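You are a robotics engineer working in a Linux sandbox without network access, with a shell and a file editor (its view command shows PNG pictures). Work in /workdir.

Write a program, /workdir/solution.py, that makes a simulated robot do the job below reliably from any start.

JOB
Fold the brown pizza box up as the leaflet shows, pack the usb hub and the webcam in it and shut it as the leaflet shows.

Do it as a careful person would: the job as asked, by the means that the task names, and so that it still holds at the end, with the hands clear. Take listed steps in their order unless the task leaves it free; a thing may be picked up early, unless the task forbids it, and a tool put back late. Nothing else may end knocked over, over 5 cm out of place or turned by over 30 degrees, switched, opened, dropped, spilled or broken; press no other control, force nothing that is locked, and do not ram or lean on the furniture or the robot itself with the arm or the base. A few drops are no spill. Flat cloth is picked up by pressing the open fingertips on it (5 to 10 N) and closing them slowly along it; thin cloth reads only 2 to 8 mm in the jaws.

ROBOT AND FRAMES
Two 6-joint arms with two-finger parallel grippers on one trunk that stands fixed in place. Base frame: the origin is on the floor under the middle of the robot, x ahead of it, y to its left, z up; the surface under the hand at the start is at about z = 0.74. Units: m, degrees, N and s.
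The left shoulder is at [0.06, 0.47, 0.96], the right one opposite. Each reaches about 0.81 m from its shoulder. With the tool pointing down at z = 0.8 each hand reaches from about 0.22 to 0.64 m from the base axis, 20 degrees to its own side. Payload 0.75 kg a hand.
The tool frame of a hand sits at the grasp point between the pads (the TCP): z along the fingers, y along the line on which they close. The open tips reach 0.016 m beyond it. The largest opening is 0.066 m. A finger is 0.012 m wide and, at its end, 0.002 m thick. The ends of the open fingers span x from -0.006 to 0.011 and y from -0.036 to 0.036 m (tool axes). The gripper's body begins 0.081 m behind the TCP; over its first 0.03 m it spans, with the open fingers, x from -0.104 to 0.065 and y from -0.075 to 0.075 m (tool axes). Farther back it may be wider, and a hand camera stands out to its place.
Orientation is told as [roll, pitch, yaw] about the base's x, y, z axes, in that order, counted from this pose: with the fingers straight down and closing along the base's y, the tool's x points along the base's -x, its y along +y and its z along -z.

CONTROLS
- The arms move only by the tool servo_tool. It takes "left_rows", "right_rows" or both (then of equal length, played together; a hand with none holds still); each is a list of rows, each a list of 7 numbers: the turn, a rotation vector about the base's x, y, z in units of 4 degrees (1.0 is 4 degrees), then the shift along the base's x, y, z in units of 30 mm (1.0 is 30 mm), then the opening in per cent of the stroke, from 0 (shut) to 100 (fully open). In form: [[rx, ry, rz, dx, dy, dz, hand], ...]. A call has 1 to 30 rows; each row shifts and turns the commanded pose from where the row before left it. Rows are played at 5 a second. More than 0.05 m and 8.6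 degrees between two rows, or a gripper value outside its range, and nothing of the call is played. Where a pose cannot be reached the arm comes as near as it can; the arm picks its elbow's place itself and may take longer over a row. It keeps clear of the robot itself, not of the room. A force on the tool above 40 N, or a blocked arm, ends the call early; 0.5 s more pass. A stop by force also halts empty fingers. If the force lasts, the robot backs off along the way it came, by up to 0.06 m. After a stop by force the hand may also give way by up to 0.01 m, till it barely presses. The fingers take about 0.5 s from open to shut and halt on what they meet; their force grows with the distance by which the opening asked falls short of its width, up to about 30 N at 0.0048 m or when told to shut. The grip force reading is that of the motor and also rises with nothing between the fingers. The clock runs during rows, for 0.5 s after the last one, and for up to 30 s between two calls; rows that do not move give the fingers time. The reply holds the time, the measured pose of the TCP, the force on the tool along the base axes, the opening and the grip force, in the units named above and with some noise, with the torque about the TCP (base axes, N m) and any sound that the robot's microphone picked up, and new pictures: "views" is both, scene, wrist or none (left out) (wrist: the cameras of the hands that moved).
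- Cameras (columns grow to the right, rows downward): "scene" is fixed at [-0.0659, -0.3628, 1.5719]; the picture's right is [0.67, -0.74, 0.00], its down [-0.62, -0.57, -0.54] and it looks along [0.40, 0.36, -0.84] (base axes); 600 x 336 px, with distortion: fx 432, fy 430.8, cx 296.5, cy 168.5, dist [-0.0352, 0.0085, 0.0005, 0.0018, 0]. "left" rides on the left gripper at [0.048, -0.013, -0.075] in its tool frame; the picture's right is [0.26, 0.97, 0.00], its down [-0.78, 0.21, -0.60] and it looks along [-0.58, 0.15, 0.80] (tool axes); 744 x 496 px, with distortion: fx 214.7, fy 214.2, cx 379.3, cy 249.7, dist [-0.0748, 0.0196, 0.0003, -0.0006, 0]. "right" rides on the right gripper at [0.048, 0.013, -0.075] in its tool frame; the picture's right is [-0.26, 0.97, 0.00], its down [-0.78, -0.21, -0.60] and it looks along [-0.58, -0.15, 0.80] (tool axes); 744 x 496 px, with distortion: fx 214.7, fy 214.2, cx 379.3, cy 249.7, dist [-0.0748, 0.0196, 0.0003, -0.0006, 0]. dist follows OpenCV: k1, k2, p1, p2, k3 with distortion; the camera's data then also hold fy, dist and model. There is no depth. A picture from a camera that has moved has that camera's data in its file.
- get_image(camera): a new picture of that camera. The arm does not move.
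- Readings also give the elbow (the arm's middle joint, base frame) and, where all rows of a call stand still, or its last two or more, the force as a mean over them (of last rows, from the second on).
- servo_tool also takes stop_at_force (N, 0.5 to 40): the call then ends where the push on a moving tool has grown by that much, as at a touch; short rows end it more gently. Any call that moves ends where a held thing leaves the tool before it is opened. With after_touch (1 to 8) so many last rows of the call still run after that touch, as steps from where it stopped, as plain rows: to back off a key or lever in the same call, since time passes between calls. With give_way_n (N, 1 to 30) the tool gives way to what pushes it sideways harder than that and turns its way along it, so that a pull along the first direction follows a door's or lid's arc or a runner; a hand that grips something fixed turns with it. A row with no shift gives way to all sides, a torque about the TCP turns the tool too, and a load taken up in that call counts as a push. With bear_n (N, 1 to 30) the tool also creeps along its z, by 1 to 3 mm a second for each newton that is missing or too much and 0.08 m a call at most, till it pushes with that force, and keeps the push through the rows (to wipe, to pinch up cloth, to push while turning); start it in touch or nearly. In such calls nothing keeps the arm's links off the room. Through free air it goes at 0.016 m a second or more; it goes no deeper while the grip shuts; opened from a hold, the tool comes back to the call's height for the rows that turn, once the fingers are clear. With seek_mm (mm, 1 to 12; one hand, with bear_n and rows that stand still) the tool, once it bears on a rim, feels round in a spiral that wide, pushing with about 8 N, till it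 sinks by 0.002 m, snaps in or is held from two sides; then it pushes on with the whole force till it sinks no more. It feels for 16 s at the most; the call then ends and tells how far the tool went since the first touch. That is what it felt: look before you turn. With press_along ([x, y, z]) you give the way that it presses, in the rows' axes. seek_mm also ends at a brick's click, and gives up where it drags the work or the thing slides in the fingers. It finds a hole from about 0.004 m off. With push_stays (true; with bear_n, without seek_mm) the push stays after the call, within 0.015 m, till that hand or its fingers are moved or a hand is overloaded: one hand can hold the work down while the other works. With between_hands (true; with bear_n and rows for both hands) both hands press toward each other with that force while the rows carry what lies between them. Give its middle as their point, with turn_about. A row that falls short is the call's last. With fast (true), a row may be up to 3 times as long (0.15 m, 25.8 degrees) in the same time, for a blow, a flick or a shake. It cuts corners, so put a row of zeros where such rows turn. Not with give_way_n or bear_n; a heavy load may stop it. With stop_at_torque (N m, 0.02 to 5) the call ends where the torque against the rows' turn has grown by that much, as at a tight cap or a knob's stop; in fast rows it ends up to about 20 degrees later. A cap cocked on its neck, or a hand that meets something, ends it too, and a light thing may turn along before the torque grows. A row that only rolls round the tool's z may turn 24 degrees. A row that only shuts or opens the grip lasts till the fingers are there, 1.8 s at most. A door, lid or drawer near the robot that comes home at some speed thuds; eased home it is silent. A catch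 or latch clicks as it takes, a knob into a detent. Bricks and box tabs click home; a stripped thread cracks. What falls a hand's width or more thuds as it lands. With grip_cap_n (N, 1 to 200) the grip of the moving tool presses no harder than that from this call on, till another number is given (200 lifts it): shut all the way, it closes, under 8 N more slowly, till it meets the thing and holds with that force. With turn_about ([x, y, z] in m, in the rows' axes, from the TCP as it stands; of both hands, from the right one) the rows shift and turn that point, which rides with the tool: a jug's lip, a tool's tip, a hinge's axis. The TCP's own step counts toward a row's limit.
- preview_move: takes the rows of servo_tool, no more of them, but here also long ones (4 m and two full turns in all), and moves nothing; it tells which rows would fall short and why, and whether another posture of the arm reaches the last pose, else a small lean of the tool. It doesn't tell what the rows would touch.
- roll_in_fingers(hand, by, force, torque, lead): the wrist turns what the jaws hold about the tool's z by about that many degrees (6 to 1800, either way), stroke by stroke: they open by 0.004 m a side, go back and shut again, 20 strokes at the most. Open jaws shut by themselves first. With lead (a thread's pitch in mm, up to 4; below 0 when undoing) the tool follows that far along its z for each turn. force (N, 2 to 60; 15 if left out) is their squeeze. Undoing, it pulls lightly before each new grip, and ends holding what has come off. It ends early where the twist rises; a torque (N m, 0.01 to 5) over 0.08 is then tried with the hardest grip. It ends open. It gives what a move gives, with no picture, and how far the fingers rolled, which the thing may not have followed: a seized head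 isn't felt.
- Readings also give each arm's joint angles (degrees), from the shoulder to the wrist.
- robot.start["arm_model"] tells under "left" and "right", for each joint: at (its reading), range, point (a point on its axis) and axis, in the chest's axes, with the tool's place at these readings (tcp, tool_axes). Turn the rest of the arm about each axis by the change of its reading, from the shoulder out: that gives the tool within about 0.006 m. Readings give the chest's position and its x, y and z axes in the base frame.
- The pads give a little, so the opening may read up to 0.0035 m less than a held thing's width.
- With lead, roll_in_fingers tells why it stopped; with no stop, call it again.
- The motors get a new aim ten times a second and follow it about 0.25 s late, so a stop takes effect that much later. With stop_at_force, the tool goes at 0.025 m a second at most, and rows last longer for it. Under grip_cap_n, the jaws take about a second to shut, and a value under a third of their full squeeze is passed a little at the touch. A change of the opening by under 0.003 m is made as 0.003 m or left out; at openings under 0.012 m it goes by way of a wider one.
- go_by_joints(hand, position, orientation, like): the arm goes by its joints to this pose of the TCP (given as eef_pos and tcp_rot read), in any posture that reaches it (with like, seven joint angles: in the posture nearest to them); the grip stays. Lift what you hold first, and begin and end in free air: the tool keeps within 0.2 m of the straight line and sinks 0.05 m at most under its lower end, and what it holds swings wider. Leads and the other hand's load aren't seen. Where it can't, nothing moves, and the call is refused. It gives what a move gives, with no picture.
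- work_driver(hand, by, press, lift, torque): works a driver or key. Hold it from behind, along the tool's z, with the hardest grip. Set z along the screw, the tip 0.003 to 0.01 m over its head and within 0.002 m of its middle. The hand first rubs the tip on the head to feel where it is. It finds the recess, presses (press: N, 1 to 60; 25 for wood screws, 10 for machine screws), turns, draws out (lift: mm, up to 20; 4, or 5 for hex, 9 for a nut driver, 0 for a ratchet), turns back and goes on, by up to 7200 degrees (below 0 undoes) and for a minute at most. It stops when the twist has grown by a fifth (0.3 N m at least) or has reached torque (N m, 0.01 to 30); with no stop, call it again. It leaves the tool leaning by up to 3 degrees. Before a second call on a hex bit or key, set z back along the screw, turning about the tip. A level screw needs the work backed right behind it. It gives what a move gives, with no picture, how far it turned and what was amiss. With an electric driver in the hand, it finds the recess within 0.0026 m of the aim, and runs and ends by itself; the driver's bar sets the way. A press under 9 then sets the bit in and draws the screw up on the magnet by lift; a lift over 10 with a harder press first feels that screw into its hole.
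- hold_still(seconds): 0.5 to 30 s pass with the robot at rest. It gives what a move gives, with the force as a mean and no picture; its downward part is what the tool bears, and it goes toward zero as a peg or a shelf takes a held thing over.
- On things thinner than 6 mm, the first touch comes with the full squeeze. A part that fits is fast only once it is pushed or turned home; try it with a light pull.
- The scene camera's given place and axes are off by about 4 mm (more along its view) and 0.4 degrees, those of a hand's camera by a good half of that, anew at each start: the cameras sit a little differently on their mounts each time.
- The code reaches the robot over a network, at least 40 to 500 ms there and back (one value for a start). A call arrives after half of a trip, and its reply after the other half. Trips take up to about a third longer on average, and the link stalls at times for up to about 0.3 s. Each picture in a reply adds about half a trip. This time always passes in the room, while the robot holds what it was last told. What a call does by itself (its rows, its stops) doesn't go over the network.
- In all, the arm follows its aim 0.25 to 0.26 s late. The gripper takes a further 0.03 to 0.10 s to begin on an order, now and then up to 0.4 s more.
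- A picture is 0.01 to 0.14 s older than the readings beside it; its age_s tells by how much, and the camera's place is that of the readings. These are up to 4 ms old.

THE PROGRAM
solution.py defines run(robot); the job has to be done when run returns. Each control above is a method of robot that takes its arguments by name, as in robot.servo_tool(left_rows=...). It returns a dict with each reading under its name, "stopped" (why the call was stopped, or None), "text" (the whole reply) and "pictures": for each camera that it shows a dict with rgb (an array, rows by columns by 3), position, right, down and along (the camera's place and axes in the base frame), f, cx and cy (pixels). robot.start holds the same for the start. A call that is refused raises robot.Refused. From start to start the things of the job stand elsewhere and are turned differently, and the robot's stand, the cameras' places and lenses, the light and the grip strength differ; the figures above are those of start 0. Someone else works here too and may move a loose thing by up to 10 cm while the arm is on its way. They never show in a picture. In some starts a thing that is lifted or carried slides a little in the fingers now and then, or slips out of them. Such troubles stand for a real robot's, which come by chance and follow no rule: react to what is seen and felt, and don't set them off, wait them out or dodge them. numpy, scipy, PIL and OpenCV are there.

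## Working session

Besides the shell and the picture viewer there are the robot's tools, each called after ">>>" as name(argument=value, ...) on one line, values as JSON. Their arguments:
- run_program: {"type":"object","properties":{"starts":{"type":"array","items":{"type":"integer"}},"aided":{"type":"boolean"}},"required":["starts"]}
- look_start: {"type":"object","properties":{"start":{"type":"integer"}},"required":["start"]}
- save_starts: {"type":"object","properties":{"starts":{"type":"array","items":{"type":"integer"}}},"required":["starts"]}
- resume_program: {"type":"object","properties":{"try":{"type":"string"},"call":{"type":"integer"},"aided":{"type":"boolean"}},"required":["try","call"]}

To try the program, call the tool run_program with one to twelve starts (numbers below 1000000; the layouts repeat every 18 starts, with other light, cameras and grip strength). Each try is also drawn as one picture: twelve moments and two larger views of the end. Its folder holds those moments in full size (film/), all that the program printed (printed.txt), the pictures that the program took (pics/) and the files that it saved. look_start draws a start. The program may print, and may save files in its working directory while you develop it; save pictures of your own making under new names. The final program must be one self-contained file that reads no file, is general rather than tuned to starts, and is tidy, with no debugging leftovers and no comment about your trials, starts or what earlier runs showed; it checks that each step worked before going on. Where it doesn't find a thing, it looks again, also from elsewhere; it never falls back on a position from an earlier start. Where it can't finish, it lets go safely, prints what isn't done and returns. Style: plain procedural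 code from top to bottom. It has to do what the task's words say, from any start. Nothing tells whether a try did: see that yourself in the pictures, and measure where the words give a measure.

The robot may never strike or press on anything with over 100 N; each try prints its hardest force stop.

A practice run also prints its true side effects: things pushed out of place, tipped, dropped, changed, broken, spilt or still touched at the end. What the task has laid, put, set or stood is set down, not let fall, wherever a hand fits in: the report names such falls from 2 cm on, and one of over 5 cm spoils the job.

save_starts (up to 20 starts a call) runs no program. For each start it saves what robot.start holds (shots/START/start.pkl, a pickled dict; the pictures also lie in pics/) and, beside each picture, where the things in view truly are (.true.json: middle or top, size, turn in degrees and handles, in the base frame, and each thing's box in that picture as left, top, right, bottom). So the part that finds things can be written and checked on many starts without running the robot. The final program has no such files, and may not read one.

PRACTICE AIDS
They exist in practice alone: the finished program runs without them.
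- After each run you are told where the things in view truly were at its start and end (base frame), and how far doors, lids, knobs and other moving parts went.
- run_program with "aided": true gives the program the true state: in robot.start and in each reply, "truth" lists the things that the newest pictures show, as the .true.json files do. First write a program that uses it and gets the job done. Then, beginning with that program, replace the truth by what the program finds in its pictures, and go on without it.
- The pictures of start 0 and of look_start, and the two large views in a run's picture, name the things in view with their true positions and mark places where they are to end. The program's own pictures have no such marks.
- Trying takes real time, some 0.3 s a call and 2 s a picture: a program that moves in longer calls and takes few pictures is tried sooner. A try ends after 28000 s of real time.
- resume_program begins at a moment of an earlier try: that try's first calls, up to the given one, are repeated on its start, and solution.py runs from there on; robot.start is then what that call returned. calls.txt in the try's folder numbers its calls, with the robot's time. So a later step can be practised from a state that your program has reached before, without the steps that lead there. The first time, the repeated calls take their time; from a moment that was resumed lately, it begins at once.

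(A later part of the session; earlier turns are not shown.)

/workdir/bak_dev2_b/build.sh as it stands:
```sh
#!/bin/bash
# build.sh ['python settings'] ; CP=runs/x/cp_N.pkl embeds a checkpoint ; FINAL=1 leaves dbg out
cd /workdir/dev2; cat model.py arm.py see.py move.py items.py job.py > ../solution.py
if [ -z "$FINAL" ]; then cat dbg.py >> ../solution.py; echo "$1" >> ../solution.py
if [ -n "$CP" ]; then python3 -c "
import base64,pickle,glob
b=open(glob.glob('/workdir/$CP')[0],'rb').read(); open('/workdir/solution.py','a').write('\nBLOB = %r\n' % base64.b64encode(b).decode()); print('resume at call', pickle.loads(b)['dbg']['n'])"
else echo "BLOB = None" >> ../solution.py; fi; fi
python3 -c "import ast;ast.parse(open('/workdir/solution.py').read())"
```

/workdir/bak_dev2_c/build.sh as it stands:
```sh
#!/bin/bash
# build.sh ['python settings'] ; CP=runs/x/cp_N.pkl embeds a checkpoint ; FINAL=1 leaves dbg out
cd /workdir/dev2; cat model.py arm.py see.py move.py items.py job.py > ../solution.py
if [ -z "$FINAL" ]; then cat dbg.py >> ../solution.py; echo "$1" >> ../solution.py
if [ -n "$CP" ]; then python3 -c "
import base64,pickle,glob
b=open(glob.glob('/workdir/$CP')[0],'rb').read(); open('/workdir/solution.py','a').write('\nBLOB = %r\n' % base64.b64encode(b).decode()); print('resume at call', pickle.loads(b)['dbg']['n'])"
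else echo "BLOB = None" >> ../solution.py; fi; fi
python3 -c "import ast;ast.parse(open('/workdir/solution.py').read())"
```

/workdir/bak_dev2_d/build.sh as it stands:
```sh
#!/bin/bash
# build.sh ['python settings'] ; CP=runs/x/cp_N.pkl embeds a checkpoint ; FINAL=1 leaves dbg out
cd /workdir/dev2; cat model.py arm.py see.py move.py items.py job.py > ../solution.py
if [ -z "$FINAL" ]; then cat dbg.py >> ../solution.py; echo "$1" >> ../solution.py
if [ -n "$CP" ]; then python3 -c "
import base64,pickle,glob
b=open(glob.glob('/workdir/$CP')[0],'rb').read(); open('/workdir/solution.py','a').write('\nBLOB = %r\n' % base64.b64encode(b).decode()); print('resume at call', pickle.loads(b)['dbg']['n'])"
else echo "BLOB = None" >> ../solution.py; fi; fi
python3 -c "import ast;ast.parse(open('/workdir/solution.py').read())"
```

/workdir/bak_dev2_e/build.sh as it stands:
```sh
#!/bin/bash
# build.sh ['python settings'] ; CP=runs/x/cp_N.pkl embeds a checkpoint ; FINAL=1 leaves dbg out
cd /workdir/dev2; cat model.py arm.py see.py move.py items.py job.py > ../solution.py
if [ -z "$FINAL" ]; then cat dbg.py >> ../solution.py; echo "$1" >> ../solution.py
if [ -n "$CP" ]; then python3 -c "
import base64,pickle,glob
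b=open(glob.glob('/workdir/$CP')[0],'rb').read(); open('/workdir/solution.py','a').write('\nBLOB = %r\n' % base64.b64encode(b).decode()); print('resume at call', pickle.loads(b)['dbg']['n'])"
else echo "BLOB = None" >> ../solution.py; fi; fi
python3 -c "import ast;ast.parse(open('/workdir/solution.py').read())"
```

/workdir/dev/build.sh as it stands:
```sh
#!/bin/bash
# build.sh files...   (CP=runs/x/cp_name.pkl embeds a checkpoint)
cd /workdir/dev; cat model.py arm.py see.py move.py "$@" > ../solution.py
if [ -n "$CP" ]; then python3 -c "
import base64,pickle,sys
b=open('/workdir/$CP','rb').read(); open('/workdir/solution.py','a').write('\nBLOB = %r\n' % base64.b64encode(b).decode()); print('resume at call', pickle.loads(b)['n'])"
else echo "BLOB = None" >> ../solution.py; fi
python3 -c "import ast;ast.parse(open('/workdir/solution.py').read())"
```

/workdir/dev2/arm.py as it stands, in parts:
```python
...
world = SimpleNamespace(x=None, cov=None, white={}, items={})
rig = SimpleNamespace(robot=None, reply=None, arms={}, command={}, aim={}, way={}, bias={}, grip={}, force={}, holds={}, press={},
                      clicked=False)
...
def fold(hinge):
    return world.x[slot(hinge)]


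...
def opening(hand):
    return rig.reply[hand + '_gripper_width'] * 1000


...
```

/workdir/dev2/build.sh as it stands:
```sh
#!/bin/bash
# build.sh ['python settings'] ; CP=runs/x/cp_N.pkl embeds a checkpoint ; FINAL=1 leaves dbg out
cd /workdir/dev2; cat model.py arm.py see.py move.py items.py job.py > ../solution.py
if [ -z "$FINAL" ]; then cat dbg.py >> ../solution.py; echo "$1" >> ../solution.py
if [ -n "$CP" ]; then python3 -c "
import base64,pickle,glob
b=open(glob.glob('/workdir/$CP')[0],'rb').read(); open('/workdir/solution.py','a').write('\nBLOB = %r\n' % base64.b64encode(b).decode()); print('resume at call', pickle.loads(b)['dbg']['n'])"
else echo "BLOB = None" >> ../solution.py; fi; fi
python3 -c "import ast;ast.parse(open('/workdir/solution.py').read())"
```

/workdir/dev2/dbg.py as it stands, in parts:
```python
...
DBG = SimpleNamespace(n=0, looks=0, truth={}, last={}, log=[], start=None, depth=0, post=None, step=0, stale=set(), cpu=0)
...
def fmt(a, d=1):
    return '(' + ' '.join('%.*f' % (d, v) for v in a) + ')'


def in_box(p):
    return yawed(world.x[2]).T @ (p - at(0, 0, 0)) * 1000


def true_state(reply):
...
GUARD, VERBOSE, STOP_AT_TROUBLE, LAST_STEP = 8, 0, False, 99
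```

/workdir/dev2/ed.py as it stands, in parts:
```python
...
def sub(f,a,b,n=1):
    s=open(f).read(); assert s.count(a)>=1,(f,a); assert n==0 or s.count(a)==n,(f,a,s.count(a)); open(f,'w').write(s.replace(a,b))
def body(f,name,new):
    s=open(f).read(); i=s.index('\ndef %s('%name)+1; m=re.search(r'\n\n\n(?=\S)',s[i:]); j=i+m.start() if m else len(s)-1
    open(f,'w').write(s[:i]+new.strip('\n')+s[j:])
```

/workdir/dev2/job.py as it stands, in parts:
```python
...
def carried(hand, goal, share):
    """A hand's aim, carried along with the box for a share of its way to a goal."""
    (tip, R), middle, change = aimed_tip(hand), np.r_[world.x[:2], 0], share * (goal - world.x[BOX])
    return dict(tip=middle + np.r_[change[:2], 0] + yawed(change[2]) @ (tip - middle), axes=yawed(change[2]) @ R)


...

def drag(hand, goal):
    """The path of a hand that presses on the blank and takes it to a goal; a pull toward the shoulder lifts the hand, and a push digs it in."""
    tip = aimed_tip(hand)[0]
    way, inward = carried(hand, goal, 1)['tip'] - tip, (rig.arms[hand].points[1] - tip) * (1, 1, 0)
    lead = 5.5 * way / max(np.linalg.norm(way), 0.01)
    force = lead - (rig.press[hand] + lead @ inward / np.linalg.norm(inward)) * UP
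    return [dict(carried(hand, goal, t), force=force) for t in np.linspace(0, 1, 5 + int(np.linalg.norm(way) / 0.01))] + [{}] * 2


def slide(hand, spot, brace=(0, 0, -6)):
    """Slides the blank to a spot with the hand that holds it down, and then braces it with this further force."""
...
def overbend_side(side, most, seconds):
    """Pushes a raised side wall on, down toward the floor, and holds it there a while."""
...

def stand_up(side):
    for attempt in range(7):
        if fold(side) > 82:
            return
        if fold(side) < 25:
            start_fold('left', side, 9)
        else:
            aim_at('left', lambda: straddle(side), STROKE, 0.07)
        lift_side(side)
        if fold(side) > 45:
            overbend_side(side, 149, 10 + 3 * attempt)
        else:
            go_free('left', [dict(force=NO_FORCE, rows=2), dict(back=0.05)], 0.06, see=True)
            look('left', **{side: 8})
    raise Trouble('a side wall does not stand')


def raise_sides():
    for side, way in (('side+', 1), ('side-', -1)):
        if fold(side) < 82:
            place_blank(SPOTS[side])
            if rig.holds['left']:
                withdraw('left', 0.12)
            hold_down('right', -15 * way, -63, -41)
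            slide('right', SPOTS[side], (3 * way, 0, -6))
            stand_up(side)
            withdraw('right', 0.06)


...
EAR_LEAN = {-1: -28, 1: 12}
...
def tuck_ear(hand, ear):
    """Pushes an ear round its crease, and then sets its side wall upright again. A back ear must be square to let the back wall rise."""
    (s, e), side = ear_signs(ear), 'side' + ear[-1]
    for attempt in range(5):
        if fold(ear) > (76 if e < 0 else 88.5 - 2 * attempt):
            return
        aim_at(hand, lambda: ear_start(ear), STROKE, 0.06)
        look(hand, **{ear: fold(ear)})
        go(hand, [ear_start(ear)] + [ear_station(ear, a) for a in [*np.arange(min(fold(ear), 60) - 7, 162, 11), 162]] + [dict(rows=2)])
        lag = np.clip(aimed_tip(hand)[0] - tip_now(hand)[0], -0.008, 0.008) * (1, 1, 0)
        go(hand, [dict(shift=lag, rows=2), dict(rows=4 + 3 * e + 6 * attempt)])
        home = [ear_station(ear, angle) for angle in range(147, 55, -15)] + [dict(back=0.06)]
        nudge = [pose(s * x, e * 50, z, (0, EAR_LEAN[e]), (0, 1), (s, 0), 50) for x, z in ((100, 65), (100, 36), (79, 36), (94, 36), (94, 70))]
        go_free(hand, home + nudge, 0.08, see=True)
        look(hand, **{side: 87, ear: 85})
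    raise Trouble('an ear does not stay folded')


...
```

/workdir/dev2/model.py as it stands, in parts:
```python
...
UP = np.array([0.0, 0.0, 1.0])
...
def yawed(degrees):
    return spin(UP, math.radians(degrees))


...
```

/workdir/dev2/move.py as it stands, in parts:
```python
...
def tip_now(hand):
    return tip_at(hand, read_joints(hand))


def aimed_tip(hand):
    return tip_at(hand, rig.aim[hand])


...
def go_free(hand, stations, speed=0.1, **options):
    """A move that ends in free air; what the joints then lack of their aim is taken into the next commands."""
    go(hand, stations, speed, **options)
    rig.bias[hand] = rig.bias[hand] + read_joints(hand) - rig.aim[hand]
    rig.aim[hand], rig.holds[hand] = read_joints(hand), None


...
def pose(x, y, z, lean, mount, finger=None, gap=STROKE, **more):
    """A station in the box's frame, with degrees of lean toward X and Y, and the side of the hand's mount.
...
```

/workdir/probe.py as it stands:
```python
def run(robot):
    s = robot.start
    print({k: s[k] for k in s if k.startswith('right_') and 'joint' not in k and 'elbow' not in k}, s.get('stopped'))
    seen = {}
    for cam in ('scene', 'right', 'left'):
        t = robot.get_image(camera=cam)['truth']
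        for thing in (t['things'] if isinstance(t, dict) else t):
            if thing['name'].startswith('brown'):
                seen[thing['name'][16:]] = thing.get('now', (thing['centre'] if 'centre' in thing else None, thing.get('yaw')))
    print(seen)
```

>>> run_program(starts=[111,120,122,124], aided=true)

```text
start 111: the program ran to its end; ended at 261 s after 85 calls; force stops 0; side effects: kit is still touched; picture: runs/090_start111/film.png
truly, at the start (base frame, m): brown pizza box middle [0.389, 0.125, 0.741], turned -10.0 degrees; usb hub middle [0.444, -0.16, 0.748], turned 149.0 degrees; brown pizza box inside top [0.39, 0.126, 0.743], turned -10.0 degrees; webcam middle [0.245, -0.113, 0.749], turned 78.0 degrees; brown pizza box back wall middle [0.409, 0.23, 0.741], turned to -0.0 degrees (shut 90.0, open 0.0); brown pizza box left side middle [0.284, 0.144, 0.741], turned to -0.0 degrees (shut 90.0, open 0.0); brown pizza box right side middle [0.495, 0.105, 0.741], turned to -0.0 degrees (shut 90.0, open 0.0); brown pizza box left back ear middle [0.303, 0.249, 0.741], turned to 0.0 degrees (shut 90.0, open 0.0); brown pizza box front wall middle [0.37, 0.019, 0.741], turned to -0.0 degrees (shut 90.0, open 0.0); brown pizza box right back ear middle [0.514, 0.211, 0.741], turned to 0.0 degrees (shut 90.0, open 0.0); brown pizza box wall top middle [0.365, -0.009, 0.741], turned to -0.0 degrees (shut 90.0, open 0.0); brown pizza box left front ear middle [0.265, 0.038, 0.741], turned to -0.0 degrees (shut 90.0, open 0.0); brown pizza box right front ear middle [0.475, 0.0, 0.741], turned to -0.0 degrees (shut 90.0, open 0.0); brown pizza box lid middle [0.427, 0.331, 0.741], turned to 0.0 degrees (shut 90.0, open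 0.0); brown pizza box inner wall middle [0.36, -0.037, 0.741], turned to -0.0 degrees (shut 90.0, open 0.0); brown pizza box left lid wing middle [0.332, 0.351, 0.741], turned to 0.0 degrees (shut 90.0, open 0.0)
truly, at the end (base frame, m): brown pizza box middle [0.353, 0.094, 0.741], turned -2.0 degrees; usb hub middle [0.514, -0.134, 0.748], turned 180.0 degrees; brown pizza box inside top [0.353, 0.096, 0.743], turned -2.0 degrees; webcam middle [0.288, -0.135, 0.749], turned -176.0 degrees; brown pizza box back wall middle [0.357, 0.201, 0.741], turned to 0.2 degrees (shut 90.0, open 0.0); brown pizza box left front ear middle [0.296, 0.015, 0.769], turned to 85.1 degrees (shut 90.0, open 0.0); brown pizza box left side middle [0.27, 0.097, 0.767], turned to 86.4 degrees (shut 90.0, open 0.0); brown pizza box left back ear middle [0.269, 0.204, 0.767], turned to -10.0 degrees (shut 90.0, open 0.0); brown pizza box right back ear middle [0.443, 0.197, 0.767], turned to -0.7 degrees (shut 90.0, open 0.0); brown pizza box front wall middle [0.349, -0.013, 0.742], turned to 0.2 degrees (shut 90.0, open 0.0); brown pizza box right side middle [0.438, 0.091, 0.767], turned to 82.5 degrees (shut 90.0, open 0.0); brown pizza box wall top middle [0.348, -0.042, 0.742], turned to -0.1 degrees (shut 90.0, open 0.0); brown pizza box right front ear middle [0.406, 0.011, 0.771], turned to 85.7 degrees (shut 90.0, open 0.0); brown pizza box lid middle [0.361, 0.303, 0.742], turned to -0.2 degrees (shut 90.0, open 0.0); brown pizza box inner wall middle [0.347, -0.071, 0.742], turned to -0.0 degrees (shut 90.0, open 0.0); brown pizza box left lid wing middle [0.265, 0.31, 0.742], turned to 0.0 degrees (shut 90.0, open 0.0)
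truly, parts that move: brown pizza box back wall turns from 90 (shut) to 0 (open) degrees: -0 at the start, -0 to 0.2 on the way, 0.2 at the end; brown pizza box left side turns from 90 (shut) to 0 (open) degrees: -0 at the start, -0 to 144.5 on the way, 86.4 at the end; brown pizza box right side turns from 90 (shut) to 0 (open) degrees: -0 at the start, -0 to 139 on the way, 82.5 at the end; brown pizza box left back ear turns from 90 (shut) to 0 (open) degrees: 0 at the start, -23.3 to 0.2 on the way, -10 at the end; brown pizza box front wall turns from 90 (shut) to 0 (open) degrees: -0 at the start, -0 to 0.3 on the way, 0.2 at the end; brown pizza box right back ear turns from 90 (shut) to 0 (open) degrees: 0 at the start, -9.1 to 0.3 on the way, -0.7 at the end; brown pizza box wall top turns from 90 (shut) to 0 (open) degrees: -0 at the start, -0.1 to -0 on the way, -0.1 at the end; brown pizza box left front ear turns from 90 (shut) to 0 (open) degrees: -0 at the start, -23.4 to 161.6 on the way, 85.1 at the end
0 survey #0-4 
1 make_room #4-28 
2 raise_sid #28-72 side+ 82/82 side- 87/86 pries 2
3 tuck_fron #72-85 fear+ 87/86 fear- 85/85
cpu 16 of 34

start 120: the program ran to its end; ended at 209 s after 62 calls; force stops 0; side effects: kit is still touched; picture: runs/090_start120/film.png
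truly, at the start (base frame, m): brown pizza box middle [0.358, 0.087, 0.741], turned -5.0 degrees; usb hub middle [0.35, -0.286, 0.748], turned -26.0 degrees; brown pizza box inside top [0.358, 0.088, 0.743], turned -5.0 degrees; webcam middle [0.286, -0.18, 0.749], turned -42.0 degrees; hard disk middle [0.405, -0.398, 0.789], turned -90.0 degrees; hard disk middle [0.405, -0.442, 0.789], turned -90.0 degrees; memory module middle [0.288, -0.398, 0.769], turned -90.0 degrees; slotted holder middle [0.337, -0.42, 0.754], turned -90.0 degrees; memory module middle [0.288, -0.442, 0.769], turned -90.0 degrees; wireless card middle [0.225, -0.42, 0.77], turned -90.0 degrees; brown pizza box left side middle [0.251, 0.096, 0.741], turned to -0.0 degrees (shut 90.0, open 0.0); brown pizza box back wall middle [0.368, 0.194, 0.741], turned to -0.0 degrees (shut 90.0, open 0.0); brown pizza box front wall middle [0.349, -0.02, 0.741], turned to -0.0 degrees (shut 90.0, open 0.0); brown pizza box right side middle [0.465, 0.077, 0.741], turned to -0.0 degrees (shut 90.0, open 0.0); brown pizza box left back ear middle [0.261, 0.202, 0.741], turned to 0.0 degrees (shut 90.0, open 0.0); brown pizza box left front ear middle [0.242, -0.011, 0.741], turned to -0.0 degrees (shut 90.0, open 0.0)
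truly, at the end (base frame, m): brown pizza box middle [0.358, 0.085, 0.741], turned -2.0 degrees; usb hub middle [0.35, -0.286, 0.748], turned -26.0 degrees; brown pizza box inside top [0.358, 0.087, 0.743], turned -2.0 degrees; webcam middle [0.286, -0.18, 0.749], turned -42.0 degrees; brown pizza box back wall middle [0.362, 0.192, 0.741], turned to 0.2 degrees (shut 90.0, open 0.0); brown pizza box left front ear middle [0.302, 0.007, 0.769], turned to 87.2 degrees (shut 90.0, open 0.0); brown pizza box left back ear middle [0.273, 0.194, 0.767], turned to -10.3 degrees (shut 90.0, open 0.0); brown pizza box left side middle [0.275, 0.088, 0.767], turned to 86.5 degrees (shut 90.0, open 0.0); brown pizza box right back ear middle [0.446, 0.189, 0.767], turned to -0.4 degrees (shut 90.0, open 0.0); brown pizza box front wall middle [0.355, -0.022, 0.742], turned to 0.2 degrees (shut 90.0, open 0.0); brown pizza box right side middle [0.443, 0.082, 0.767], turned to 82.7 degrees (shut 90.0, open 0.0); brown pizza box wall top middle [0.354, -0.051, 0.742], turned to -0.0 degrees (shut 90.0, open 0.0); brown pizza box right front ear middle [0.411, 0.004, 0.771], turned to 88.1 degrees (shut 90.0, open 0.0); brown pizza box lid middle [0.365, 0.294, 0.742], turned to -0.2 degrees (shut 90.0, open 0.0); brown pizza box inner wall middle [0.353, -0.08, 0.742], turned to -0.0 degrees (shut 90.0, open 0.0); brown pizza box left lid wing middle [0.268, 0.3, 0.742], turned to 0.2 degrees (shut 90.0, open 0.0)
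truly, parts that move: brown pizza box left side turns from 90 (shut) to 0 (open) degrees: -0 at the start, -0 to 144.7 on the way, 86.5 at the end; brown pizza box back wall turns from 90 (shut) to 0 (open) degrees: -0 at the start, -0.4 to 0.2 on the way, 0.2 at the end; brown pizza box front wall turns from 90 (shut) to 0 (open) degrees: -0 at the start, -0 to 0.3 on the way, 0.2 at the end; brown pizza box right side turns from 90 (shut) to 0 (open) degrees: -0 at the start, -0 to 140.4 on the way, 82.7 at the end; brown pizza box left back ear turns from 90 (shut) to 0 (open) degrees: 0 at the start, -23.7 to 0.1 on the way, -10.3 at the end; brown pizza box left front ear turns from 90 (shut) to 0 (open) degrees: -0 at the start, -23.7 to 161.1 on the way, 87.2 at the end; brown pizza box inner wall turns from 90 (shut) to 0 (open) degrees: -0 at the start, -0 to -0 on the way, -0 at the end; brown pizza box wall top turns from 90 (shut) to 0 (open) degrees: -0 at the start, -0 to -0 on the way, -0 at the end
0 survey #0-4 
1 make_room #4-6 
2 raise_sid #6-49 side+ 84/83 side- 87/86 pries 2
3 tuck_fron #49-62 fear+ 87/88 fear- 87/87
cpu 16 of 26

start 122: the program ran to its end; ended at 249 s after 80 calls; force stops 0; side effects: kit is still touched; picture: runs/090_start122/film.png
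truly, at the start (base frame, m): brown pizza box middle [0.44, 0.017, 0.741], turned 12.0 degrees; usb hub middle [0.568, -0.232, 0.748], turned -82.0 degrees; brown pizza box inside top [0.44, 0.019, 0.743], turned 12.0 degrees; webcam middle [0.344, -0.219, 0.749], turned 72.0 degrees; brown pizza box left back ear middle [0.313, 0.099, 0.741], turned to 0.0 degrees (shut 90.0, open 0.0); brown pizza box left front ear middle [0.358, -0.11, 0.741], turned to -0.0 degrees (shut 90.0, open 0.0); brown pizza box left side middle [0.336, -0.005, 0.741], turned to -0.0 degrees (shut 90.0, open 0.0); brown pizza box left lid wing middle [0.301, 0.205, 0.741], turned to 0.0 degrees (shut 90.0, open 0.0); memory module middle [0.388, -0.348, 0.769], turned -90.0 degrees; brown pizza box back wall middle [0.418, 0.122, 0.741], turned to -0.0 degrees (shut 90.0, open 0.0); wireless card middle [0.325, -0.37, 0.77], turned -90.0 degrees; brown pizza box inner wall middle [0.475, -0.144, 0.741], turned to -0.0 degrees (shut 90.0, open 0.0); brown pizza box wall top middle [0.469, -0.116, 0.741], turned to -0.0 degrees (shut 90.0, open 0.0); brown pizza box front wall middle [0.463, -0.088, 0.741], turned to -0.0 degrees (shut 90.0, open 0.0); brown pizza box lid middle [0.396, 0.222, 0.741], turned to 0.0 degrees (shut 90.0, open 0.0); memory module middle [0.388, -0.392, 0.769], turned -90.0 degrees
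truly, at the end (base frame, m): brown pizza box middle [0.358, 0.089, 0.741], turned -2.0 degrees; usb hub middle [0.568, -0.232, 0.748], turned -82.0 degrees; brown pizza box inside top [0.358, 0.09, 0.743], turned -2.0 degrees; webcam middle [0.344, -0.219, 0.749], turned 72.0 degrees; brown pizza box back wall middle [0.362, 0.196, 0.741], turned to 0.1 degrees (shut 90.0, open 0.0); brown pizza box left front ear middle [0.301, 0.01, 0.77], turned to 86.8 degrees (shut 90.0, open 0.0); brown pizza box left back ear middle [0.277, 0.198, 0.767], turned to -0.3 degrees (shut 90.0, open 0.0); brown pizza box left side middle [0.274, 0.091, 0.767], turned to 83.8 degrees (shut 90.0, open 0.0); brown pizza box right back ear middle [0.449, 0.192, 0.766], turned to -5.0 degrees (shut 90.0, open 0.0); brown pizza box front wall middle [0.355, -0.019, 0.742], turned to 0.2 degrees (shut 90.0, open 0.0); brown pizza box right side middle [0.444, 0.086, 0.767], turned to 81.4 degrees (shut 90.0, open 0.0); brown pizza box wall top middle [0.354, -0.048, 0.742], turned to -0.1 degrees (shut 90.0, open 0.0); brown pizza box right front ear middle [0.412, 0.007, 0.771], turned to 87.1 degrees (shut 90.0, open 0.0); brown pizza box lid middle [0.365, 0.298, 0.742], turned to -0.1 degrees (shut 90.0, open 0.0); brown pizza box inner wall middle [0.353, -0.076, 0.742], turned to 0.1 degrees (shut 90.0, open 0.0); brown pizza box left lid wing middle [0.268, 0.304, 0.742], turned to 0.1 degrees (shut 90.0, open 0.0)
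truly, parts that move: brown pizza box left back ear turns from 90 (shut) to 0 (open) degrees: 0 at the start, -12.2 to 0.4 on the way, -0.3 at the end; brown pizza box left front ear turns from 90 (shut) to 0 (open) degrees: -0 at the start, -12.2 to 158.9 on the way, 86.8 at the end; brown pizza box left side turns from 90 (shut) to 0 (open) degrees: -0 at the start, -0 to 140.4 on the way, 83.8 at the end; brown pizza box left lid wing turns from 90 (shut) to 0 (open) degrees: 0 at the start, 0 to 0.1 on the way, 0.1 at the end; brown pizza box back wall turns from 90 (shut) to 0 (open) degrees: -0 at the start, -0 to 0.2 on the way, 0.1 at the end; brown pizza box inner wall turns from 90 (shut) to 0 (open) degrees: -0 at the start, -0 to 0.2 on the way, 0.1 at the end; brown pizza box wall top turns from 90 (shut) to 0 (open) degrees: -0 at the start, -0.2 to -0 on the way, -0.1 at the end; brown pizza box front wall turns from 90 (shut) to 0 (open) degrees: -0 at the start, -0.1 to 0.2 on the way, 0.2 at the end
0 survey #0-4 
1 make_room #4-6 
2 raise_sid #6-67 side+ 86/84 side- 85/84 pries 3
3 tuck_fron #67-80 fear+ 86/87 fear- 87/87
cpu 17 of 29

start 124: the program ran to its end; ended at 343 s after 103 calls; force stops 1, the hardest at 40 N; side effects: kit is still touched; picture: runs/090_start124/film.png
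truly, at the start (base frame, m): brown pizza box middle [0.366, 0.171, 0.741], turned -14.0 degrees; usb hub middle [0.323, -0.109, 0.748], turned 130.0 degrees; brown pizza box inside top [0.367, 0.173, 0.743], turned -14.0 degrees; webcam middle [0.442, -0.08, 0.749], turned -71.0 degrees; hard disk middle [0.455, -0.248, 0.789], turned -90.0 degrees; memory module middle [0.338, -0.248, 0.769], turned -90.0 degrees; hard disk middle [0.455, -0.292, 0.789], turned -90.0 degrees; slotted holder middle [0.387, -0.27, 0.754], turned -90.0 degrees; brown pizza box inner wall middle [0.327, 0.011, 0.741], turned to 0.0 degrees (shut 90.0, open 0.0); memory module middle [0.338, -0.292, 0.769], turned -90.0 degrees; brown pizza box right side middle [0.47, 0.146, 0.741], turned to -0.0 degrees (shut 90.0, open 0.0); brown pizza box back wall middle [0.392, 0.276, 0.741], turned to -0.0 degrees (shut 90.0, open 0.0); brown pizza box right front ear middle [0.445, 0.042, 0.741], turned to -0.0 degrees (shut 90.0, open 0.0); wireless card middle [0.275, -0.27, 0.77], turned -90.0 degrees; brown pizza box wall top middle [0.334, 0.039, 0.741], turned to -0.0 degrees (shut 90.0, open 0.0); brown pizza box left side middle [0.262, 0.197, 0.741], turned to -0.0 degrees (shut 90.0, open 0.0)
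truly, at the end (base frame, m): brown pizza box middle [0.366, 0.089, 0.741], turned -2.0 degrees; usb hub middle [0.289, -0.138, 0.748], turned 1.0 degrees; brown pizza box inside top [0.366, 0.091, 0.743], turned -2.0 degrees; webcam middle [0.531, -0.116, 0.749], turned -179.0 degrees; brown pizza box back wall middle [0.37, 0.197, 0.742], turned to 0.1 degrees (shut 90.0, open 0.0); brown pizza box left front ear middle [0.308, 0.012, 0.77], turned to 88.4 degrees (shut 90.0, open 0.0); brown pizza box left back ear middle [0.285, 0.199, 0.767], turned to -0.3 degrees (shut 90.0, open 0.0); brown pizza box left side middle [0.282, 0.092, 0.767], turned to 84.0 degrees (shut 90.0, open 0.0); brown pizza box right back ear middle [0.456, 0.193, 0.767], turned to -5.4 degrees (shut 90.0, open 0.0); brown pizza box front wall middle [0.362, -0.018, 0.742], turned to 0.3 degrees (shut 90.0, open 0.0); brown pizza box right side middle [0.45, 0.086, 0.767], turned to 84.2 degrees (shut 90.0, open 0.0); brown pizza box wall top middle [0.361, -0.047, 0.742], turned to -0.2 degrees (shut 90.0, open 0.0); brown pizza box right front ear middle [0.418, 0.008, 0.77], turned to 86.8 degrees (shut 90.0, open 0.0); brown pizza box lid middle [0.373, 0.299, 0.742], turned to -0.1 degrees (shut 90.0, open 0.0); brown pizza box inner wall middle [0.36, -0.075, 0.742], turned to 0.2 degrees (shut 90.0, open 0.0); brown pizza box left lid wing middle [0.277, 0.305, 0.742], turned to 0.1 degrees (shut 90.0, open 0.0)
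truly, parts that move: brown pizza box inner wall turns from 90 (shut) to 0 (open) degrees: 0 at the start, -0.1 to 0.3 on the way, 0.2 at the end; brown pizza box right side turns from 90 (shut) to 0 (open) degrees: -0 at the start, -0 to 142.3 on the way, 84.2 at the end; brown pizza box back wall turns from 90 (shut) to 0 (open) degrees: -0 at the start, -0 to 0.2 on the way, 0.1 at the end; brown pizza box right front ear turns from 90 (shut) to 0 (open) degrees: -0 at the start, -16.9 to 157.8 on the way, 86.8 at the end; brown pizza box wall top turns from 90 (shut) to 0 (open) degrees: -0 at the start, -0.3 to -0 on the way, -0.2 at the end; brown pizza box left side turns from 90 (shut) to 0 (open) degrees: -0 at the start, -0 to 140.7 on the way, 84 at the end; brown pizza box front wall turns from 90 (shut) to 0 (open) degrees: -0 at the start, -0 to 0.4 on the way, 0.3 at the end; brown pizza box right back ear turns from 90 (shut) to 0 (open) degrees: 0 at the start, -16.8 to 0.7 on the way, -5.4 at the end
0 survey #0-4 
1 make_room #4-28 
!! #31 TROUBLE a move was cut short: stopped in row 13 (left hand): the force on the tool passed its limit at 40 N  @ persist/raise_sides/place_blank/slide/go/play
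 ? #41 L11  lrs share 0.25/446
 ? #41 L12  lrs share 0.25/446
 ? #41 L13  lrs share 0.98/462 searched
2 raise_sid #28-90 side+ 85/84 side- 84/84 pries 2
3 tuck_fron #90-103 fear+ 88/87 fear- 88/88
cpu 45 of 63
```

```bash
cd /workdir; cp probe.py solution.py; sed -n 60,78p runs/084_start111/calls.txt | tr '\n' ';'; cd dev2; python3 rl.py 085_start111 72 92
```

```text
60 170.0 s servo_tool;61 171.0 s servo_tool;62 172.6 s servo_tool;63 174.4 s servo_tool;64 176.3 s servo_tool;65 177.8 s servo_tool;66 183.8 s servo_tool;67 186.3 s servo_tool;68 189.9 s servo_tool;69 196.3 s servo_tool;70 201.1 s servo_tool;71 202.5 s servo_tool;72 203.9 s servo_tool;73 205.3 s servo_tool;74 206.3 s servo_tool;75 216.9 s hold_still;76 220.4 s servo_tool;77 226.2 s servo_tool;78 230.5 s servo_tool;#72 and_up/overbend_side 194 l tip(-19 48 20) off(-4 -2 -8) rot(-0.4 0.6 0.4) F(-5 -5 16)/(5 -0 -18) w66.0 
#73 and_up/overbend_side 196 l tip(-18 48 20) off(-3 -2 -9) rot(-0.3 0.7 0.8) F(-8 0 10)/(5 -0 -14) w66.0 
#74 p/overbend_side/wait 206 
#75 and_up/overbend_side 210 l tip(-73 48 83) off(0 -2 -2) rot(-0.1 0.4 0.0) F(1 -0 -6)/(0 0 0) w66.0 
   L26 l 0.82/97 box(385 103 -2)(375 108 -2 0) side- 90/90 fear- 0/-23 bear- 0/-23
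   L27 l 0.86/127 box(386 104 -2)(375 108 -2 0) fear- -11/-23 bear- -24/-23
#76 raise_sides/withdraw 214 r tip(33 -108 49) off(-0 1 -1) rot(0.2 -0.4 0.1) F(6 7 -6)/(0 0 0) w53.6 
#77 ars/hold_down/aim_at 219 l tip(-73 69 63) off(-58 -33 6) rot(22.3 54.8 69.3) F(2 -0 2)/(0 0 0) w53.9 
#78 ars/hold_down/aim_at 223 l tip(-11 110 56) off(4 8 -1) rot(0.1 0.3 1.4) F(1 -0 3)/(0 0 0) w53.9 
   L28 l 0.89/137 box(384 105 -2)(375 107 -2 0) fear- -11/-23
#79 front_ears/hold_down 226 l tip(-14 57 6) off(1 2 2) rot(0.4 0.1 0.3) F(-7 6 25)/(0 0 -12) w54.2 
   L29 l 0.83/93 box(386 104 -2)(377 103 -2 0) fear- -11/-23
#80 uck_front_ears/slide 228 l tip(-39 39 7) off(-6 -2 2) rot(0.4 -0.3 -1.3) F(8 2 9)/(-4 -4 -10) w53.3 
   L30 l 0.81/78 box(366 84 -3)(355 84 -3 0) fear- -11/-23
#81 uck_front_ears/slide 230 l tip(-14 69 7) off(-4 0 2) rot(0.5 -0.2 -0.5) F(-3 -5 10)/(2 3 -11) w53.9 
   L31 l 0.79/90 box(372 92 -2)(361 93 -2 0) fear- -11/-23
#82 uck_front_ears/slide 232 l tip(-19 63 7) off(-0 1 2) rot(0.7 -0.2 -0.3) F(5 -4 11)/(0 0 -16) w53.9 
#83 ears/tuck_ear/aim_at 233 r tip(75 -143 66) off(0 2 -2) rot(0.4 0.7 -0.0) F(-0 1 -6)/(0 0 0) w65.7 
   L32 r 0.59/131 box(372 90 -2)(361 94 -2 0) fear- -11/-23
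   L33 r 0.61/130 box(372 90 -2)(361 94 -2 0) fear+ -8/-9 fear- -11/-23
#84 _front_ears/tuck_ear 241 r tip(59 -32 21) off(-6 6 4) rot(1.1 0.4 1.7) F(-6 -10 3)/(0 0 0) w0.0 
#85 _front_ears/tuck_ear 242 r tip(63 -37 18) off(-8 6 1) rot(0.8 0.5 2.2) F(3 6 -6)/(0 0 0) w0.0 
#86 _front_ears/tuck_ear 249 r tip(66 -46 68) off(-3 4 -2) rot(-0.1 0.3 0.5) F(1 2 -5)/(0 0 0) w49.9 
   L34 r 0.87/103 box(372 90 -2)(360 95 -2 0) side+ 88/86 fear+ 86/85 fear- -11/-23
#87 ears/tuck_ear/aim_at 253 r tip(-73 -145 76) off(1 0 8) rot(0.8 -1.1 0.4) F(4 6 -3)/(0 0 0) w66.0 
   L35 r 0.79/175 box(371 92 -2)(360 95 -2 0) fear- -11/-23
   L36 r 0.91/174 box(371 92 -2)(360 95 -2 0) fear- -22/-23
#88 _front_ears/tuck_ear 259 r tip(-29 -113 14) off(36 -76 -2) rot(1.7 -23.8 -0.3) F(-5 -6 3)/(0 0 0) w38.7 
#89 _front_ears/tuck_ear 263 r tip(-63 -42 8) off(2 -4 -8) rot(-0.5 0.2 -1.2) F(-6 -10 4)/(0 0 0) w0.0 
#90 _front_ears/tuck_ear 264 r tip(-65 -38 10) off(2 -5 -7) rot(-0.5 0.5 -1.4) F(-6 -10 3)/(0 0 0) w0.0 
#91 _front_ears/tuck_ear 270 r tip(-70 -52 64) off(-1 -2 -6) rot(0.0 0.3 -0.1) F(4 8 -3)/(0 0 0) w49.9 
   L37 r 0.65/116 box(371 93 -2)(360 95 -2 0) side- 90/89 fear- 83/84
#92 uck_front_ears/slide 274 l tip(-20 63 7) off(-1 1 2) rot(0.8 -0.3 -0.1) F(8 -6 10)/(0 0 -16) w53.9 
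```

```bash
cd /workdir/dev2; cat > /tmp/bench.txt <<'EOF'
GUARD=0; STOP_AT_TROUBLE=True; LAST_STEP=4
def peek(tag):
    t = {}
    for c in ('scene', 'left'): t.update(true_state(rig.robot.robot.get_image(camera=c)))
    DBG.n += 2
    B = yawed(world.x[2]).T
    print('  ', tag, ' '.join('%s %.0f' % (h, t.get(h, np.nan)) for h in ('front', 'top', 'inner', 'fear+', 'fear-', 'side+', 'side-')), 'tip', fmt(in_box(tip_now('right')[0])[1:], 0), 'off', fmt(B @ (tip_now('right')[0] - aimed_tip('right')[0]) * 1000, 0), 'F', fmt(B @ rig.reply['right_contact_force'], 0), 'w%.0f' % opening('right'))
_go, _seat = go, seat_tabs
def go(hand, stations, speed=0.06, **options):
    _go(hand, stations, speed, **options)
    if sys._getframe(1).f_code.co_name == 'roll_front': peek('roll')
def seat_tabs():
    _seat(); peek('seat click %s' % rig.clicked); raise SystemExit
EOF
CP='runs/090_start122/cp_4.pkl' ./build.sh "$(cat /tmp/bench.txt)"
```

```text
resume at call 80
```

>>> resume_program(try="090_start122", call=80, aided=true)

```text
start 122: the program ran to its end; ended at 304 s after 19 calls; force stops 1, the hardest at 40 N; side effects: kit is still touched; kit inner is still touched; picture: runs/091_start122/film.png
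truly, at the start (base frame, m): brown pizza box middle [0.44, 0.017, 0.741], turned 12.0 degrees; usb hub middle [0.568, -0.232, 0.748], turned -82.0 degrees; brown pizza box inside top [0.44, 0.019, 0.743], turned 12.0 degrees; webcam middle [0.344, -0.219, 0.749], turned 72.0 degrees; brown pizza box left back ear middle [0.313, 0.099, 0.741], turned to 0.0 degrees (shut 90.0, open 0.0); brown pizza box left front ear middle [0.358, -0.11, 0.741], turned to -0.0 degrees (shut 90.0, open 0.0); brown pizza box left side middle [0.336, -0.005, 0.741], turned to -0.0 degrees (shut 90.0, open 0.0); brown pizza box left lid wing middle [0.301, 0.205, 0.741], turned to 0.0 degrees (shut 90.0, open 0.0); memory module middle [0.388, -0.348, 0.769], turned -90.0 degrees; brown pizza box back wall middle [0.418, 0.122, 0.741], turned to -0.0 degrees (shut 90.0, open 0.0); wireless card middle [0.325, -0.37, 0.77], turned -90.0 degrees; brown pizza box inner wall middle [0.475, -0.144, 0.741], turned to -0.0 degrees (shut 90.0, open 0.0); brown pizza box wall top middle [0.469, -0.116, 0.741], turned to -0.0 degrees (shut 90.0, open 0.0); brown pizza box front wall middle [0.463, -0.088, 0.741], turned to -0.0 degrees (shut 90.0, open 0.0); brown pizza box lid middle [0.396, 0.222, 0.741], turned to 0.0 degrees (shut 90.0, open 0.0); memory module middle [0.388, -0.392, 0.769], turned -90.0 degrees
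truly, at the end (base frame, m): brown pizza box middle [0.369, 0.092, 0.741], turned -2.0 degrees; usb hub middle [0.568, -0.232, 0.748], turned -82.0 degrees; brown pizza box inside top [0.369, 0.093, 0.743], turned -2.0 degrees; webcam middle [0.344, -0.219, 0.749], turned 72.0 degrees; brown pizza box wall top middle [0.367, 0.014, 0.795], turned to 45.3 degrees (shut 90.0, open 0.0); brown pizza box inner wall middle [0.368, 0.042, 0.794], turned to 49.7 degrees (shut 90.0, open 0.0); brown pizza box front wall middle [0.367, 0.011, 0.767], turned to 91.8 degrees (shut 90.0, open 0.0); brown pizza box back wall middle [0.372, 0.199, 0.742], turned to 0.2 degrees (shut 90.0, open 0.0); brown pizza box right front ear middle [0.424, 0.02, 0.77], turned to 105.1 degrees (shut 90.0, open 0.0); brown pizza box left front ear middle [0.311, 0.024, 0.77], turned to 107.2 degrees (shut 90.0, open 0.0); brown pizza box left back ear middle [0.288, 0.201, 0.767], turned to -0.3 degrees (shut 90.0, open 0.0); brown pizza box left side middle [0.285, 0.094, 0.767], turned to 83.9 degrees (shut 90.0, open 0.0); brown pizza box right back ear middle [0.459, 0.196, 0.766], turned to -5.0 degrees (shut 90.0, open 0.0); brown pizza box right side middle [0.454, 0.089, 0.767], turned to 83.3 degrees (shut 90.0, open 0.0); brown pizza box lid middle [0.375, 0.301, 0.742], turned to -0.2 degrees (shut 90.0, open 0.0); brown pizza box left lid wing middle [0.278, 0.307, 0.742], turned to 0.1 degrees (shut 90.0, open 0.0)
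truly, parts that move: brown pizza box left back ear turns from 90 (shut) to 0 (open) degrees: 0 at the start, -12.2 to 0.4 on the way, -0.3 at the end; brown pizza box left front ear turns from 90 (shut) to 0 (open) degrees: -0 at the start, -12.2 to 158.9 on the way, 107.2 at the end; brown pizza box left side turns from 90 (shut) to 0 (open) degrees: -0 at the start, -0 to 140.4 on the way, 83.9 at the end; brown pizza box left lid wing turns from 90 (shut) to 0 (open) degrees: 0 at the start, 0 to 0.1 on the way, 0.1 at the end; brown pizza box back wall turns from 90 (shut) to 0 (open) degrees: -0 at the start, -0 to 0.3 on the way, 0.2 at the end; brown pizza box inner wall turns from 90 (shut) to 0 (open) degrees: -0 at the start, -0 to 49.8 on the way, 49.7 at the end; brown pizza box wall top turns from 90 (shut) to 0 (open) degrees: -0 at the start, -0.2 to 45.3 on the way, 45.3 at the end; brown pizza box front wall turns from 90 (shut) to 0 (open) degrees: -0 at the start, -0.2 to 92.5 on the way, 91.8 at the end
   roll front 92 top 45 inner 46 fear+ 106 fear- 111 side+ 82 side- 83 tip (-67 46) off (5 -4 7) F (-9 -17 19) w51
!! #99 TROUBLE a move was cut short: stopped in row 6 (right hand): the force on the tool passed its limit at 40 N  @ persist/fold_front/roll_front/go/go/play
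cpu 4 of 6
```

```bash
cd /workdir/dev2; python3 rl.py 090_start124 28 46; cat /tmp/r9.py; python3 /tmp/r9.py 083 090 085
```

```text
#28 ke_room/bring/let_go 72 r tip(222 -234 84) off(-1 -0 -5) rot(0.0 0.2 0.3) F(1 1 -5)/(0 0 0) w41.4 
   L8 r 0.00/0 box(362 171 -14)(366 171 -14 0) 
   item webcam right (523 -108 2) (531 -116 749 -179 0) 038_right.png
#29 ank/hold_down/aim_at 77 l tip(-7 72 73) off(-7 -1 0) rot(-0.2 2.0 -0.5) F(1 -0 3)/(0 0 0) w54.0 
   L9 l 0.80/114 box(361 172 -15)(366 171 -14 0) 
#30 lace_blank/hold_down 80 l tip(-2 55 4) off(-2 0 -1) rot(0.1 0.0 -0.6) F(-2 2 16)/(0 0 -12) w54.0 
   L10 l 0.79/64 box(360 172 -15)(366 171 -14 0) 
#31 es/place_blank/slide 83 l tip(-8 -9 4) off(1 17 -0) rot(-0.4 -0.2 -0.9) F(-1 1 4)/(-1 -5 -14) w53.6 stopped in row 13 (left hand): the force on the tool passed 
#32 ff/back_off/try_move 85 l tip(-7 -10 5) off(2 -1 0) rot(0.1 -1.2 -0.2) F(3 -2 5)/(0 0 0) w65.9 
#33 ff/back_off/try_move 86 l tip(-7 2 43) off(1 1 -0) rot(0.0 -0.4 -0.2) F(6 -3 -6)/(0 0 0) w65.9 
#34 ff/back_off/try_move 89 l tip(-7 1 160) off(1 -0 -3) rot(0.2 -0.0 0.2) F(1 -1 -6)/(0 0 0) w65.9 
#35 ff/back_off/try_move 91 r tip(230 -228 95) off(2 2 6) rot(0.3 -0.3 -0.1) F(-5 -6 -2)/(0 0 0) w55.5 
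#36 ff/back_off/try_move 92 r tip(224 -231 133) off(1 -0 -2) rot(-0.3 0.3 -0.3) F(1 1 -5)/(0 0 0) w55.5 
#37 ff/back_off/try_move 94 r tip(225 -228 197) off(1 3 7) rot(0.7 -0.5 0.3) F(-8 -13 -3)/(0 0 0) w55.5 
#38  96 r tip(81 -302 241) off(1 -0 1) rot(0.1 -0.5 -0.1) F(7 10 2)/(0 0 0) w65.9 
#39  100 l tip(-3 86 291) off(1 -3 1) rot(1.1 0.5 -0.3) F(2 -1 -4)/(0 0 0) w65.9 
   L11 lrs 0.25/446 box(359 169 -14)(349 111 -14 0) side+ 36/nan side- -7/nan
   L12 lrs 0.25/446 box(359 169 -14)(349 111 -14 0) side+ 36/nan side- -7/nan
   L13 lrs 0.98/462 box(345 112 -14)(349 111 -14 0) side+ -0/nan side- 0/nan
#42 ank/hold_down/aim_at 132 l tip(3 79 76) off(3 6 4) rot(-0.8 -0.6 1.3) F(2 0 3)/(0 0 0) w53.6 
   L14 l 0.83/117 box(344 112 -14)(349 111 -14 0) 
#43 lace_blank/hold_down 135 l tip(-3 55 4) off(-3 0 -1) rot(-0.2 -0.1 -0.1) F(-7 3 18)/(0 0 -12) w53.6 
   L15 l 0.76/67 box(345 112 -15)(350 111 -14 0) 
#44 es/place_blank/slide 138 l tip(-11 35 4) off(-3 -1 -1) rot(0.1 -0.3 -0.5) F(-0 8 17)/(-2 -5 -12) w53.6 
   L16 l 0.76/69 box(335 95 -14)(339 93 -13 0) 
#45 es/place_blank/slide 140 l tip(-5 55 4) off(-1 0 -1) rot(0.1 -0.7 -0.3) F(9 -5 8)/(0 0 -13) w53.3 
#46 ank/hold_down/aim_at 143 r tip(36 -201 70) off(-4 -7 2) rot(-0.5 1.4 -0.2) F(2 1 3)/(0 0 0) w54.0 
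   L17 r 0.92/125 box(335 94 -13)(339 94 -13 0) 
import sys; sys.path.insert(0,'/workdir/dev2')
from rl import *
import os
for d in sorted(glob.glob('/workdir/runs/083_start*')+glob.glob('/workdir/runs/07[58]_start*')):
    R=Run(os.path.basename(d)); prev=None
    for e in R.log:
        if e['kind']=='move' and 'left' in e['hands']:
            rig.reply=e['reply']; world.x=e['x']; t=tip_now('left')[0]; F=np.array(e['reply']['left_contact_force'])
            if e['where'].endswith('place_blank/slide') and prev is not None and np.linalg.norm(tip_at('left',e['hands']['left']['aim'])[0]-prev[0])>0.035:
                print(d[-11:],'from',fmt(prev[0][:2]*1000,0),'by',fmt((t-prev[0])*1000,0),'F0',fmt(prev[1],0),'cmd',fmt(e['hands']['left']['force'],0),'F',fmt(F,0),'lag',fmt((t-tip_at('left',e['hands']['left']['aim'])[0])*1000,0),'STOP'*bool(e['reply']['stopped']))
            prev=t,F
075_start54 from (338 163) by (34 -6 1) F0 (-3 4 19) cmd (5 -1 -13) F (3 -1 4) lag (-28 7 -0) STOP
075_start56 from (364 215) by (-25 -50 -1) F0 (-4 3 19) cmd (-2 -5 -13) F (1 9 20) lag (2 1 -0) 
075_start56 from (335 167) by (35 -5 -0) F0 (-8 7 20) cmd (5 -1 -13) F (-14 4 24) lag (-2 -1 0) 
075_start56 from (331 157) by (26 -2 0) F0 (-5 6 19) cmd (5 -0 -13) F (0 -0 4) lag (-37 5 -1) STOP
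075_start58 from (385 174) by (-50 -27 -2) F0 (-2 4 22) cmd (-5 -3 -12) F (8 -2 8) lag (-8 -3 1) 
075_start58 from (335 154) by (63 -4 -0) F0 (-8 9 24) cmd (5 -0 -9) F (-12 3 18) lag (-1 0 0) 
075_start62 from (374 133) by (-38 22 0) F0 (-6 7 20) cmd (-5 3 -17) F (8 -6 14) lag (-5 5 0) 
075_start62 from (330 157) by (59 -4 -0) F0 (-2 4 22) cmd (5 -0 -10) F (2 -1 4) lag (-10 3 -0) STOP
075_start63 from (454 188) by (-93 -34 -1) F0 (-10 7 24) cmd (-5 -2 -12) F (9 -1 9) lag (-7 -3 1) 
075_start65 from (431 144) by (-74 19 -0) F0 (-4 4 20) cmd (-5 1 -17) F (9 -5 12) lag (-4 3 0) 
075_start65 from (336 160) by (64 -8 0) F0 (-2 4 24) cmd (5 -0 -9) F (-12 4 18) lag (1 1 -0) 
075_start67 from (399 153) by (-61 -1 -1) F0 (-6 7 22) cmd (-5 0 -15) F (10 -4 9) lag (-5 2 0) 
075_start68 from (475 86) by (-104 74 -0) F0 (-6 6 20) cmd (-4 3 -18) F (10 -7 12) lag (-3 4 0) 
075_start68 from (340 163) by (9 -3 0) F0 (-2 4 21) cmd (5 -1 -11) F (1 0 4) lag (-50 10 -0) STOP
078_start73 from (394 221) by (-35 -45 0) F0 (-5 3 17) cmd (-3 -5 -14) F (2 -1 2) lag (12 26 -0) STOP
078_start77 from (456 288) by (-130 -147 -1) F0 (-2 2 19) cmd (-4 -4 -14) F (3 -0 4) lag (-18 -7 -1) 
078_start78 from (292 142) by (104 9 -0) F0 (-1 2 22) cmd (5 0 -7) F (-11 2 16) lag (3 2 -0) 
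078_start79 from (321 216) by (17 -58 1) F0 (-6 8 29) cmd (2 -5 -1) F (-4 5 4) lag (-1 -6 2) 
078_start82 from (321 163) by (74 -10 -0) F0 (-4 6 22) cmd (5 -1 -6) F (-9 4 12) lag (5 2 1) 
078_start86 from (473 86) by (-102 74 -0) F0 (-3 3 22) cmd (-4 3 -16) F (10 -7 11) lag (-4 4 -1) 
83_start101 from (431 144) by (-74 18 -1) F0 (-2 3 22) cmd (-5 1 -16) F (10 -4 12) lag (-4 2 1) 
83_start103 from (403 160) by (-63 -8 -0) F0 (-5 4 20) cmd (-5 -1 -15) F (8 -1 11) lag (-4 2 -0) 
83_start107 from (479 298) by (-113 -145 0) F0 (-8 3 22) cmd (-3 -4 -12) F (-2 8 12) lag (-9 -3 -0) 
083_start91 from (396 224) by (-49 -68 -0) F0 (-5 4 21) cmd (-3 -4 -11) F (-2 1 3) lag (-0 5 1) STOP
083_start92 from (366 216) by (-30 -54 -0) F0 (-3 3 21) cmd (-3 -5 -10) F (0 9 18) lag (-2 -1 -1) 
083_start92 from (332 165) by (54 -5 -0) F0 (-7 6 15) cmd (5 -1 -7) F (-9 3 13) lag (2 3 -1) 
083_start93 from (401 177) by (-67 -28 -0) F0 (-5 5 22) cmd (-5 -2 -13) F (7 -1 9) lag (-9 -2 0) 
083_start95 from (461 291) by (-130 -146 -1) F0 (0 0 19) cmd (-4 -4 -14) F (1 5 6) lag (-13 -3 0) 
083_start99 from (454 187) by (-93 -31 -1) F0 (-4 4 21) cmd (-5 -2 -14) F (8 -1 11) lag (-7 -2 -1) 
083_start99 from (330 156) by (74 -2 -0) F0 (0 0 22) cmd (5 -0 -7) F (-10 5 17) lag (4 3 -1) 
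```

```bash
cd /workdir/dev2; cp -r /workdir/dev2 /workdir/bak_dev2_f; cat ed.py; python3 - <<'EOF'
from ed import *
body('job.py','drag','''def drag(hand, goal):
    """The path of a hand that presses on the blank and takes it to a goal.

    A pull toward the shoulder lifts the hand; a push away from it, or the way that the fingers point, digs it in."""
    tip, R = aimed_tip(hand)
    way, inward = carried(hand, goal, 1)['tip'] - tip, (rig.arms[hand].points[1] - tip) * (1, 1, 0)
    lead = 5.5 * way / max(np.linalg.norm(way), 0.01)
    force = lead - (rig.press[hand] + lead @ inward / np.linalg.norm(inward) - np.clip(3 * lead @ R[:, 2], 0, 4)) * UP
    return [dict(carried(hand, goal, t), force=force) for t in np.linspace(0, 1, 5 + int(np.linalg.norm(way) / 0.01))] + [{}] * 2
''')
sub('job.py','''def stand_up(side):
    for attempt in range(7):
        if fold(side) > 82:
            return
''','''def stand_up(side):
    """A side wall that leans outward would hold its front ear too high for the front wall to roll over it."""
    most = 151
    for _ in range(8):
        if fold(side) > 86 - (most > 154):
            return
''')
sub('job.py','''            overbend_side(side, 149, 10 + 3 * attempt)
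''','''            overbend_side(side, most, 10)
            most = min(most + 2, 157)
''')
sub('job.py','''        if fold(side) < 82:
            place_blank''','''        if fold(side) < 84:
            place_blank''')
sub('job.py','''        nudge = [pose(s * x, e * 50, z, (0, EAR_LEAN[e]), (0, 1), (s, 0), 50) for x, z in ((100, 65), (100, 36), (79, 36), (94, 36), (94, 70))]
        go_free(hand, home + nudge, 0.08, see=True)
''','''        nudge = [pose(s * x, e * 50, z, (0, EAR_LEAN[e]), (0, 1), (s, 0), 50) for x, z in ((100, 65), (100, 36), (79, 36), (94, 36), (94, 70))]
        go_free(hand, home + nudge[:3] + [dict(rows=3)] * (e < 0) + nudge[3:], 0.08, see=True)
''')
EOF
./build.sh 'GUARD=0; STOP_AT_TROUBLE=False; LAST_STEP=4'
```

```text
import re
def sub(f,a,b,n=1):
    s=open(f).read(); assert s.count(a)>=1,(f,a); assert n==0 or s.count(a)==n,(f,a,s.count(a)); open(f,'w').write(s.replace(a,b))
def body(f,name,new):
    s=open(f).read(); i=s.index('\ndef %s('%name)+1; m=re.search(r'\n\n\n(?=\S)',s[i:]); j=i+m.start() if m else len(s)-1
    open(f,'w').write(s[:i]+new.strip('\n')+s[j:])
```

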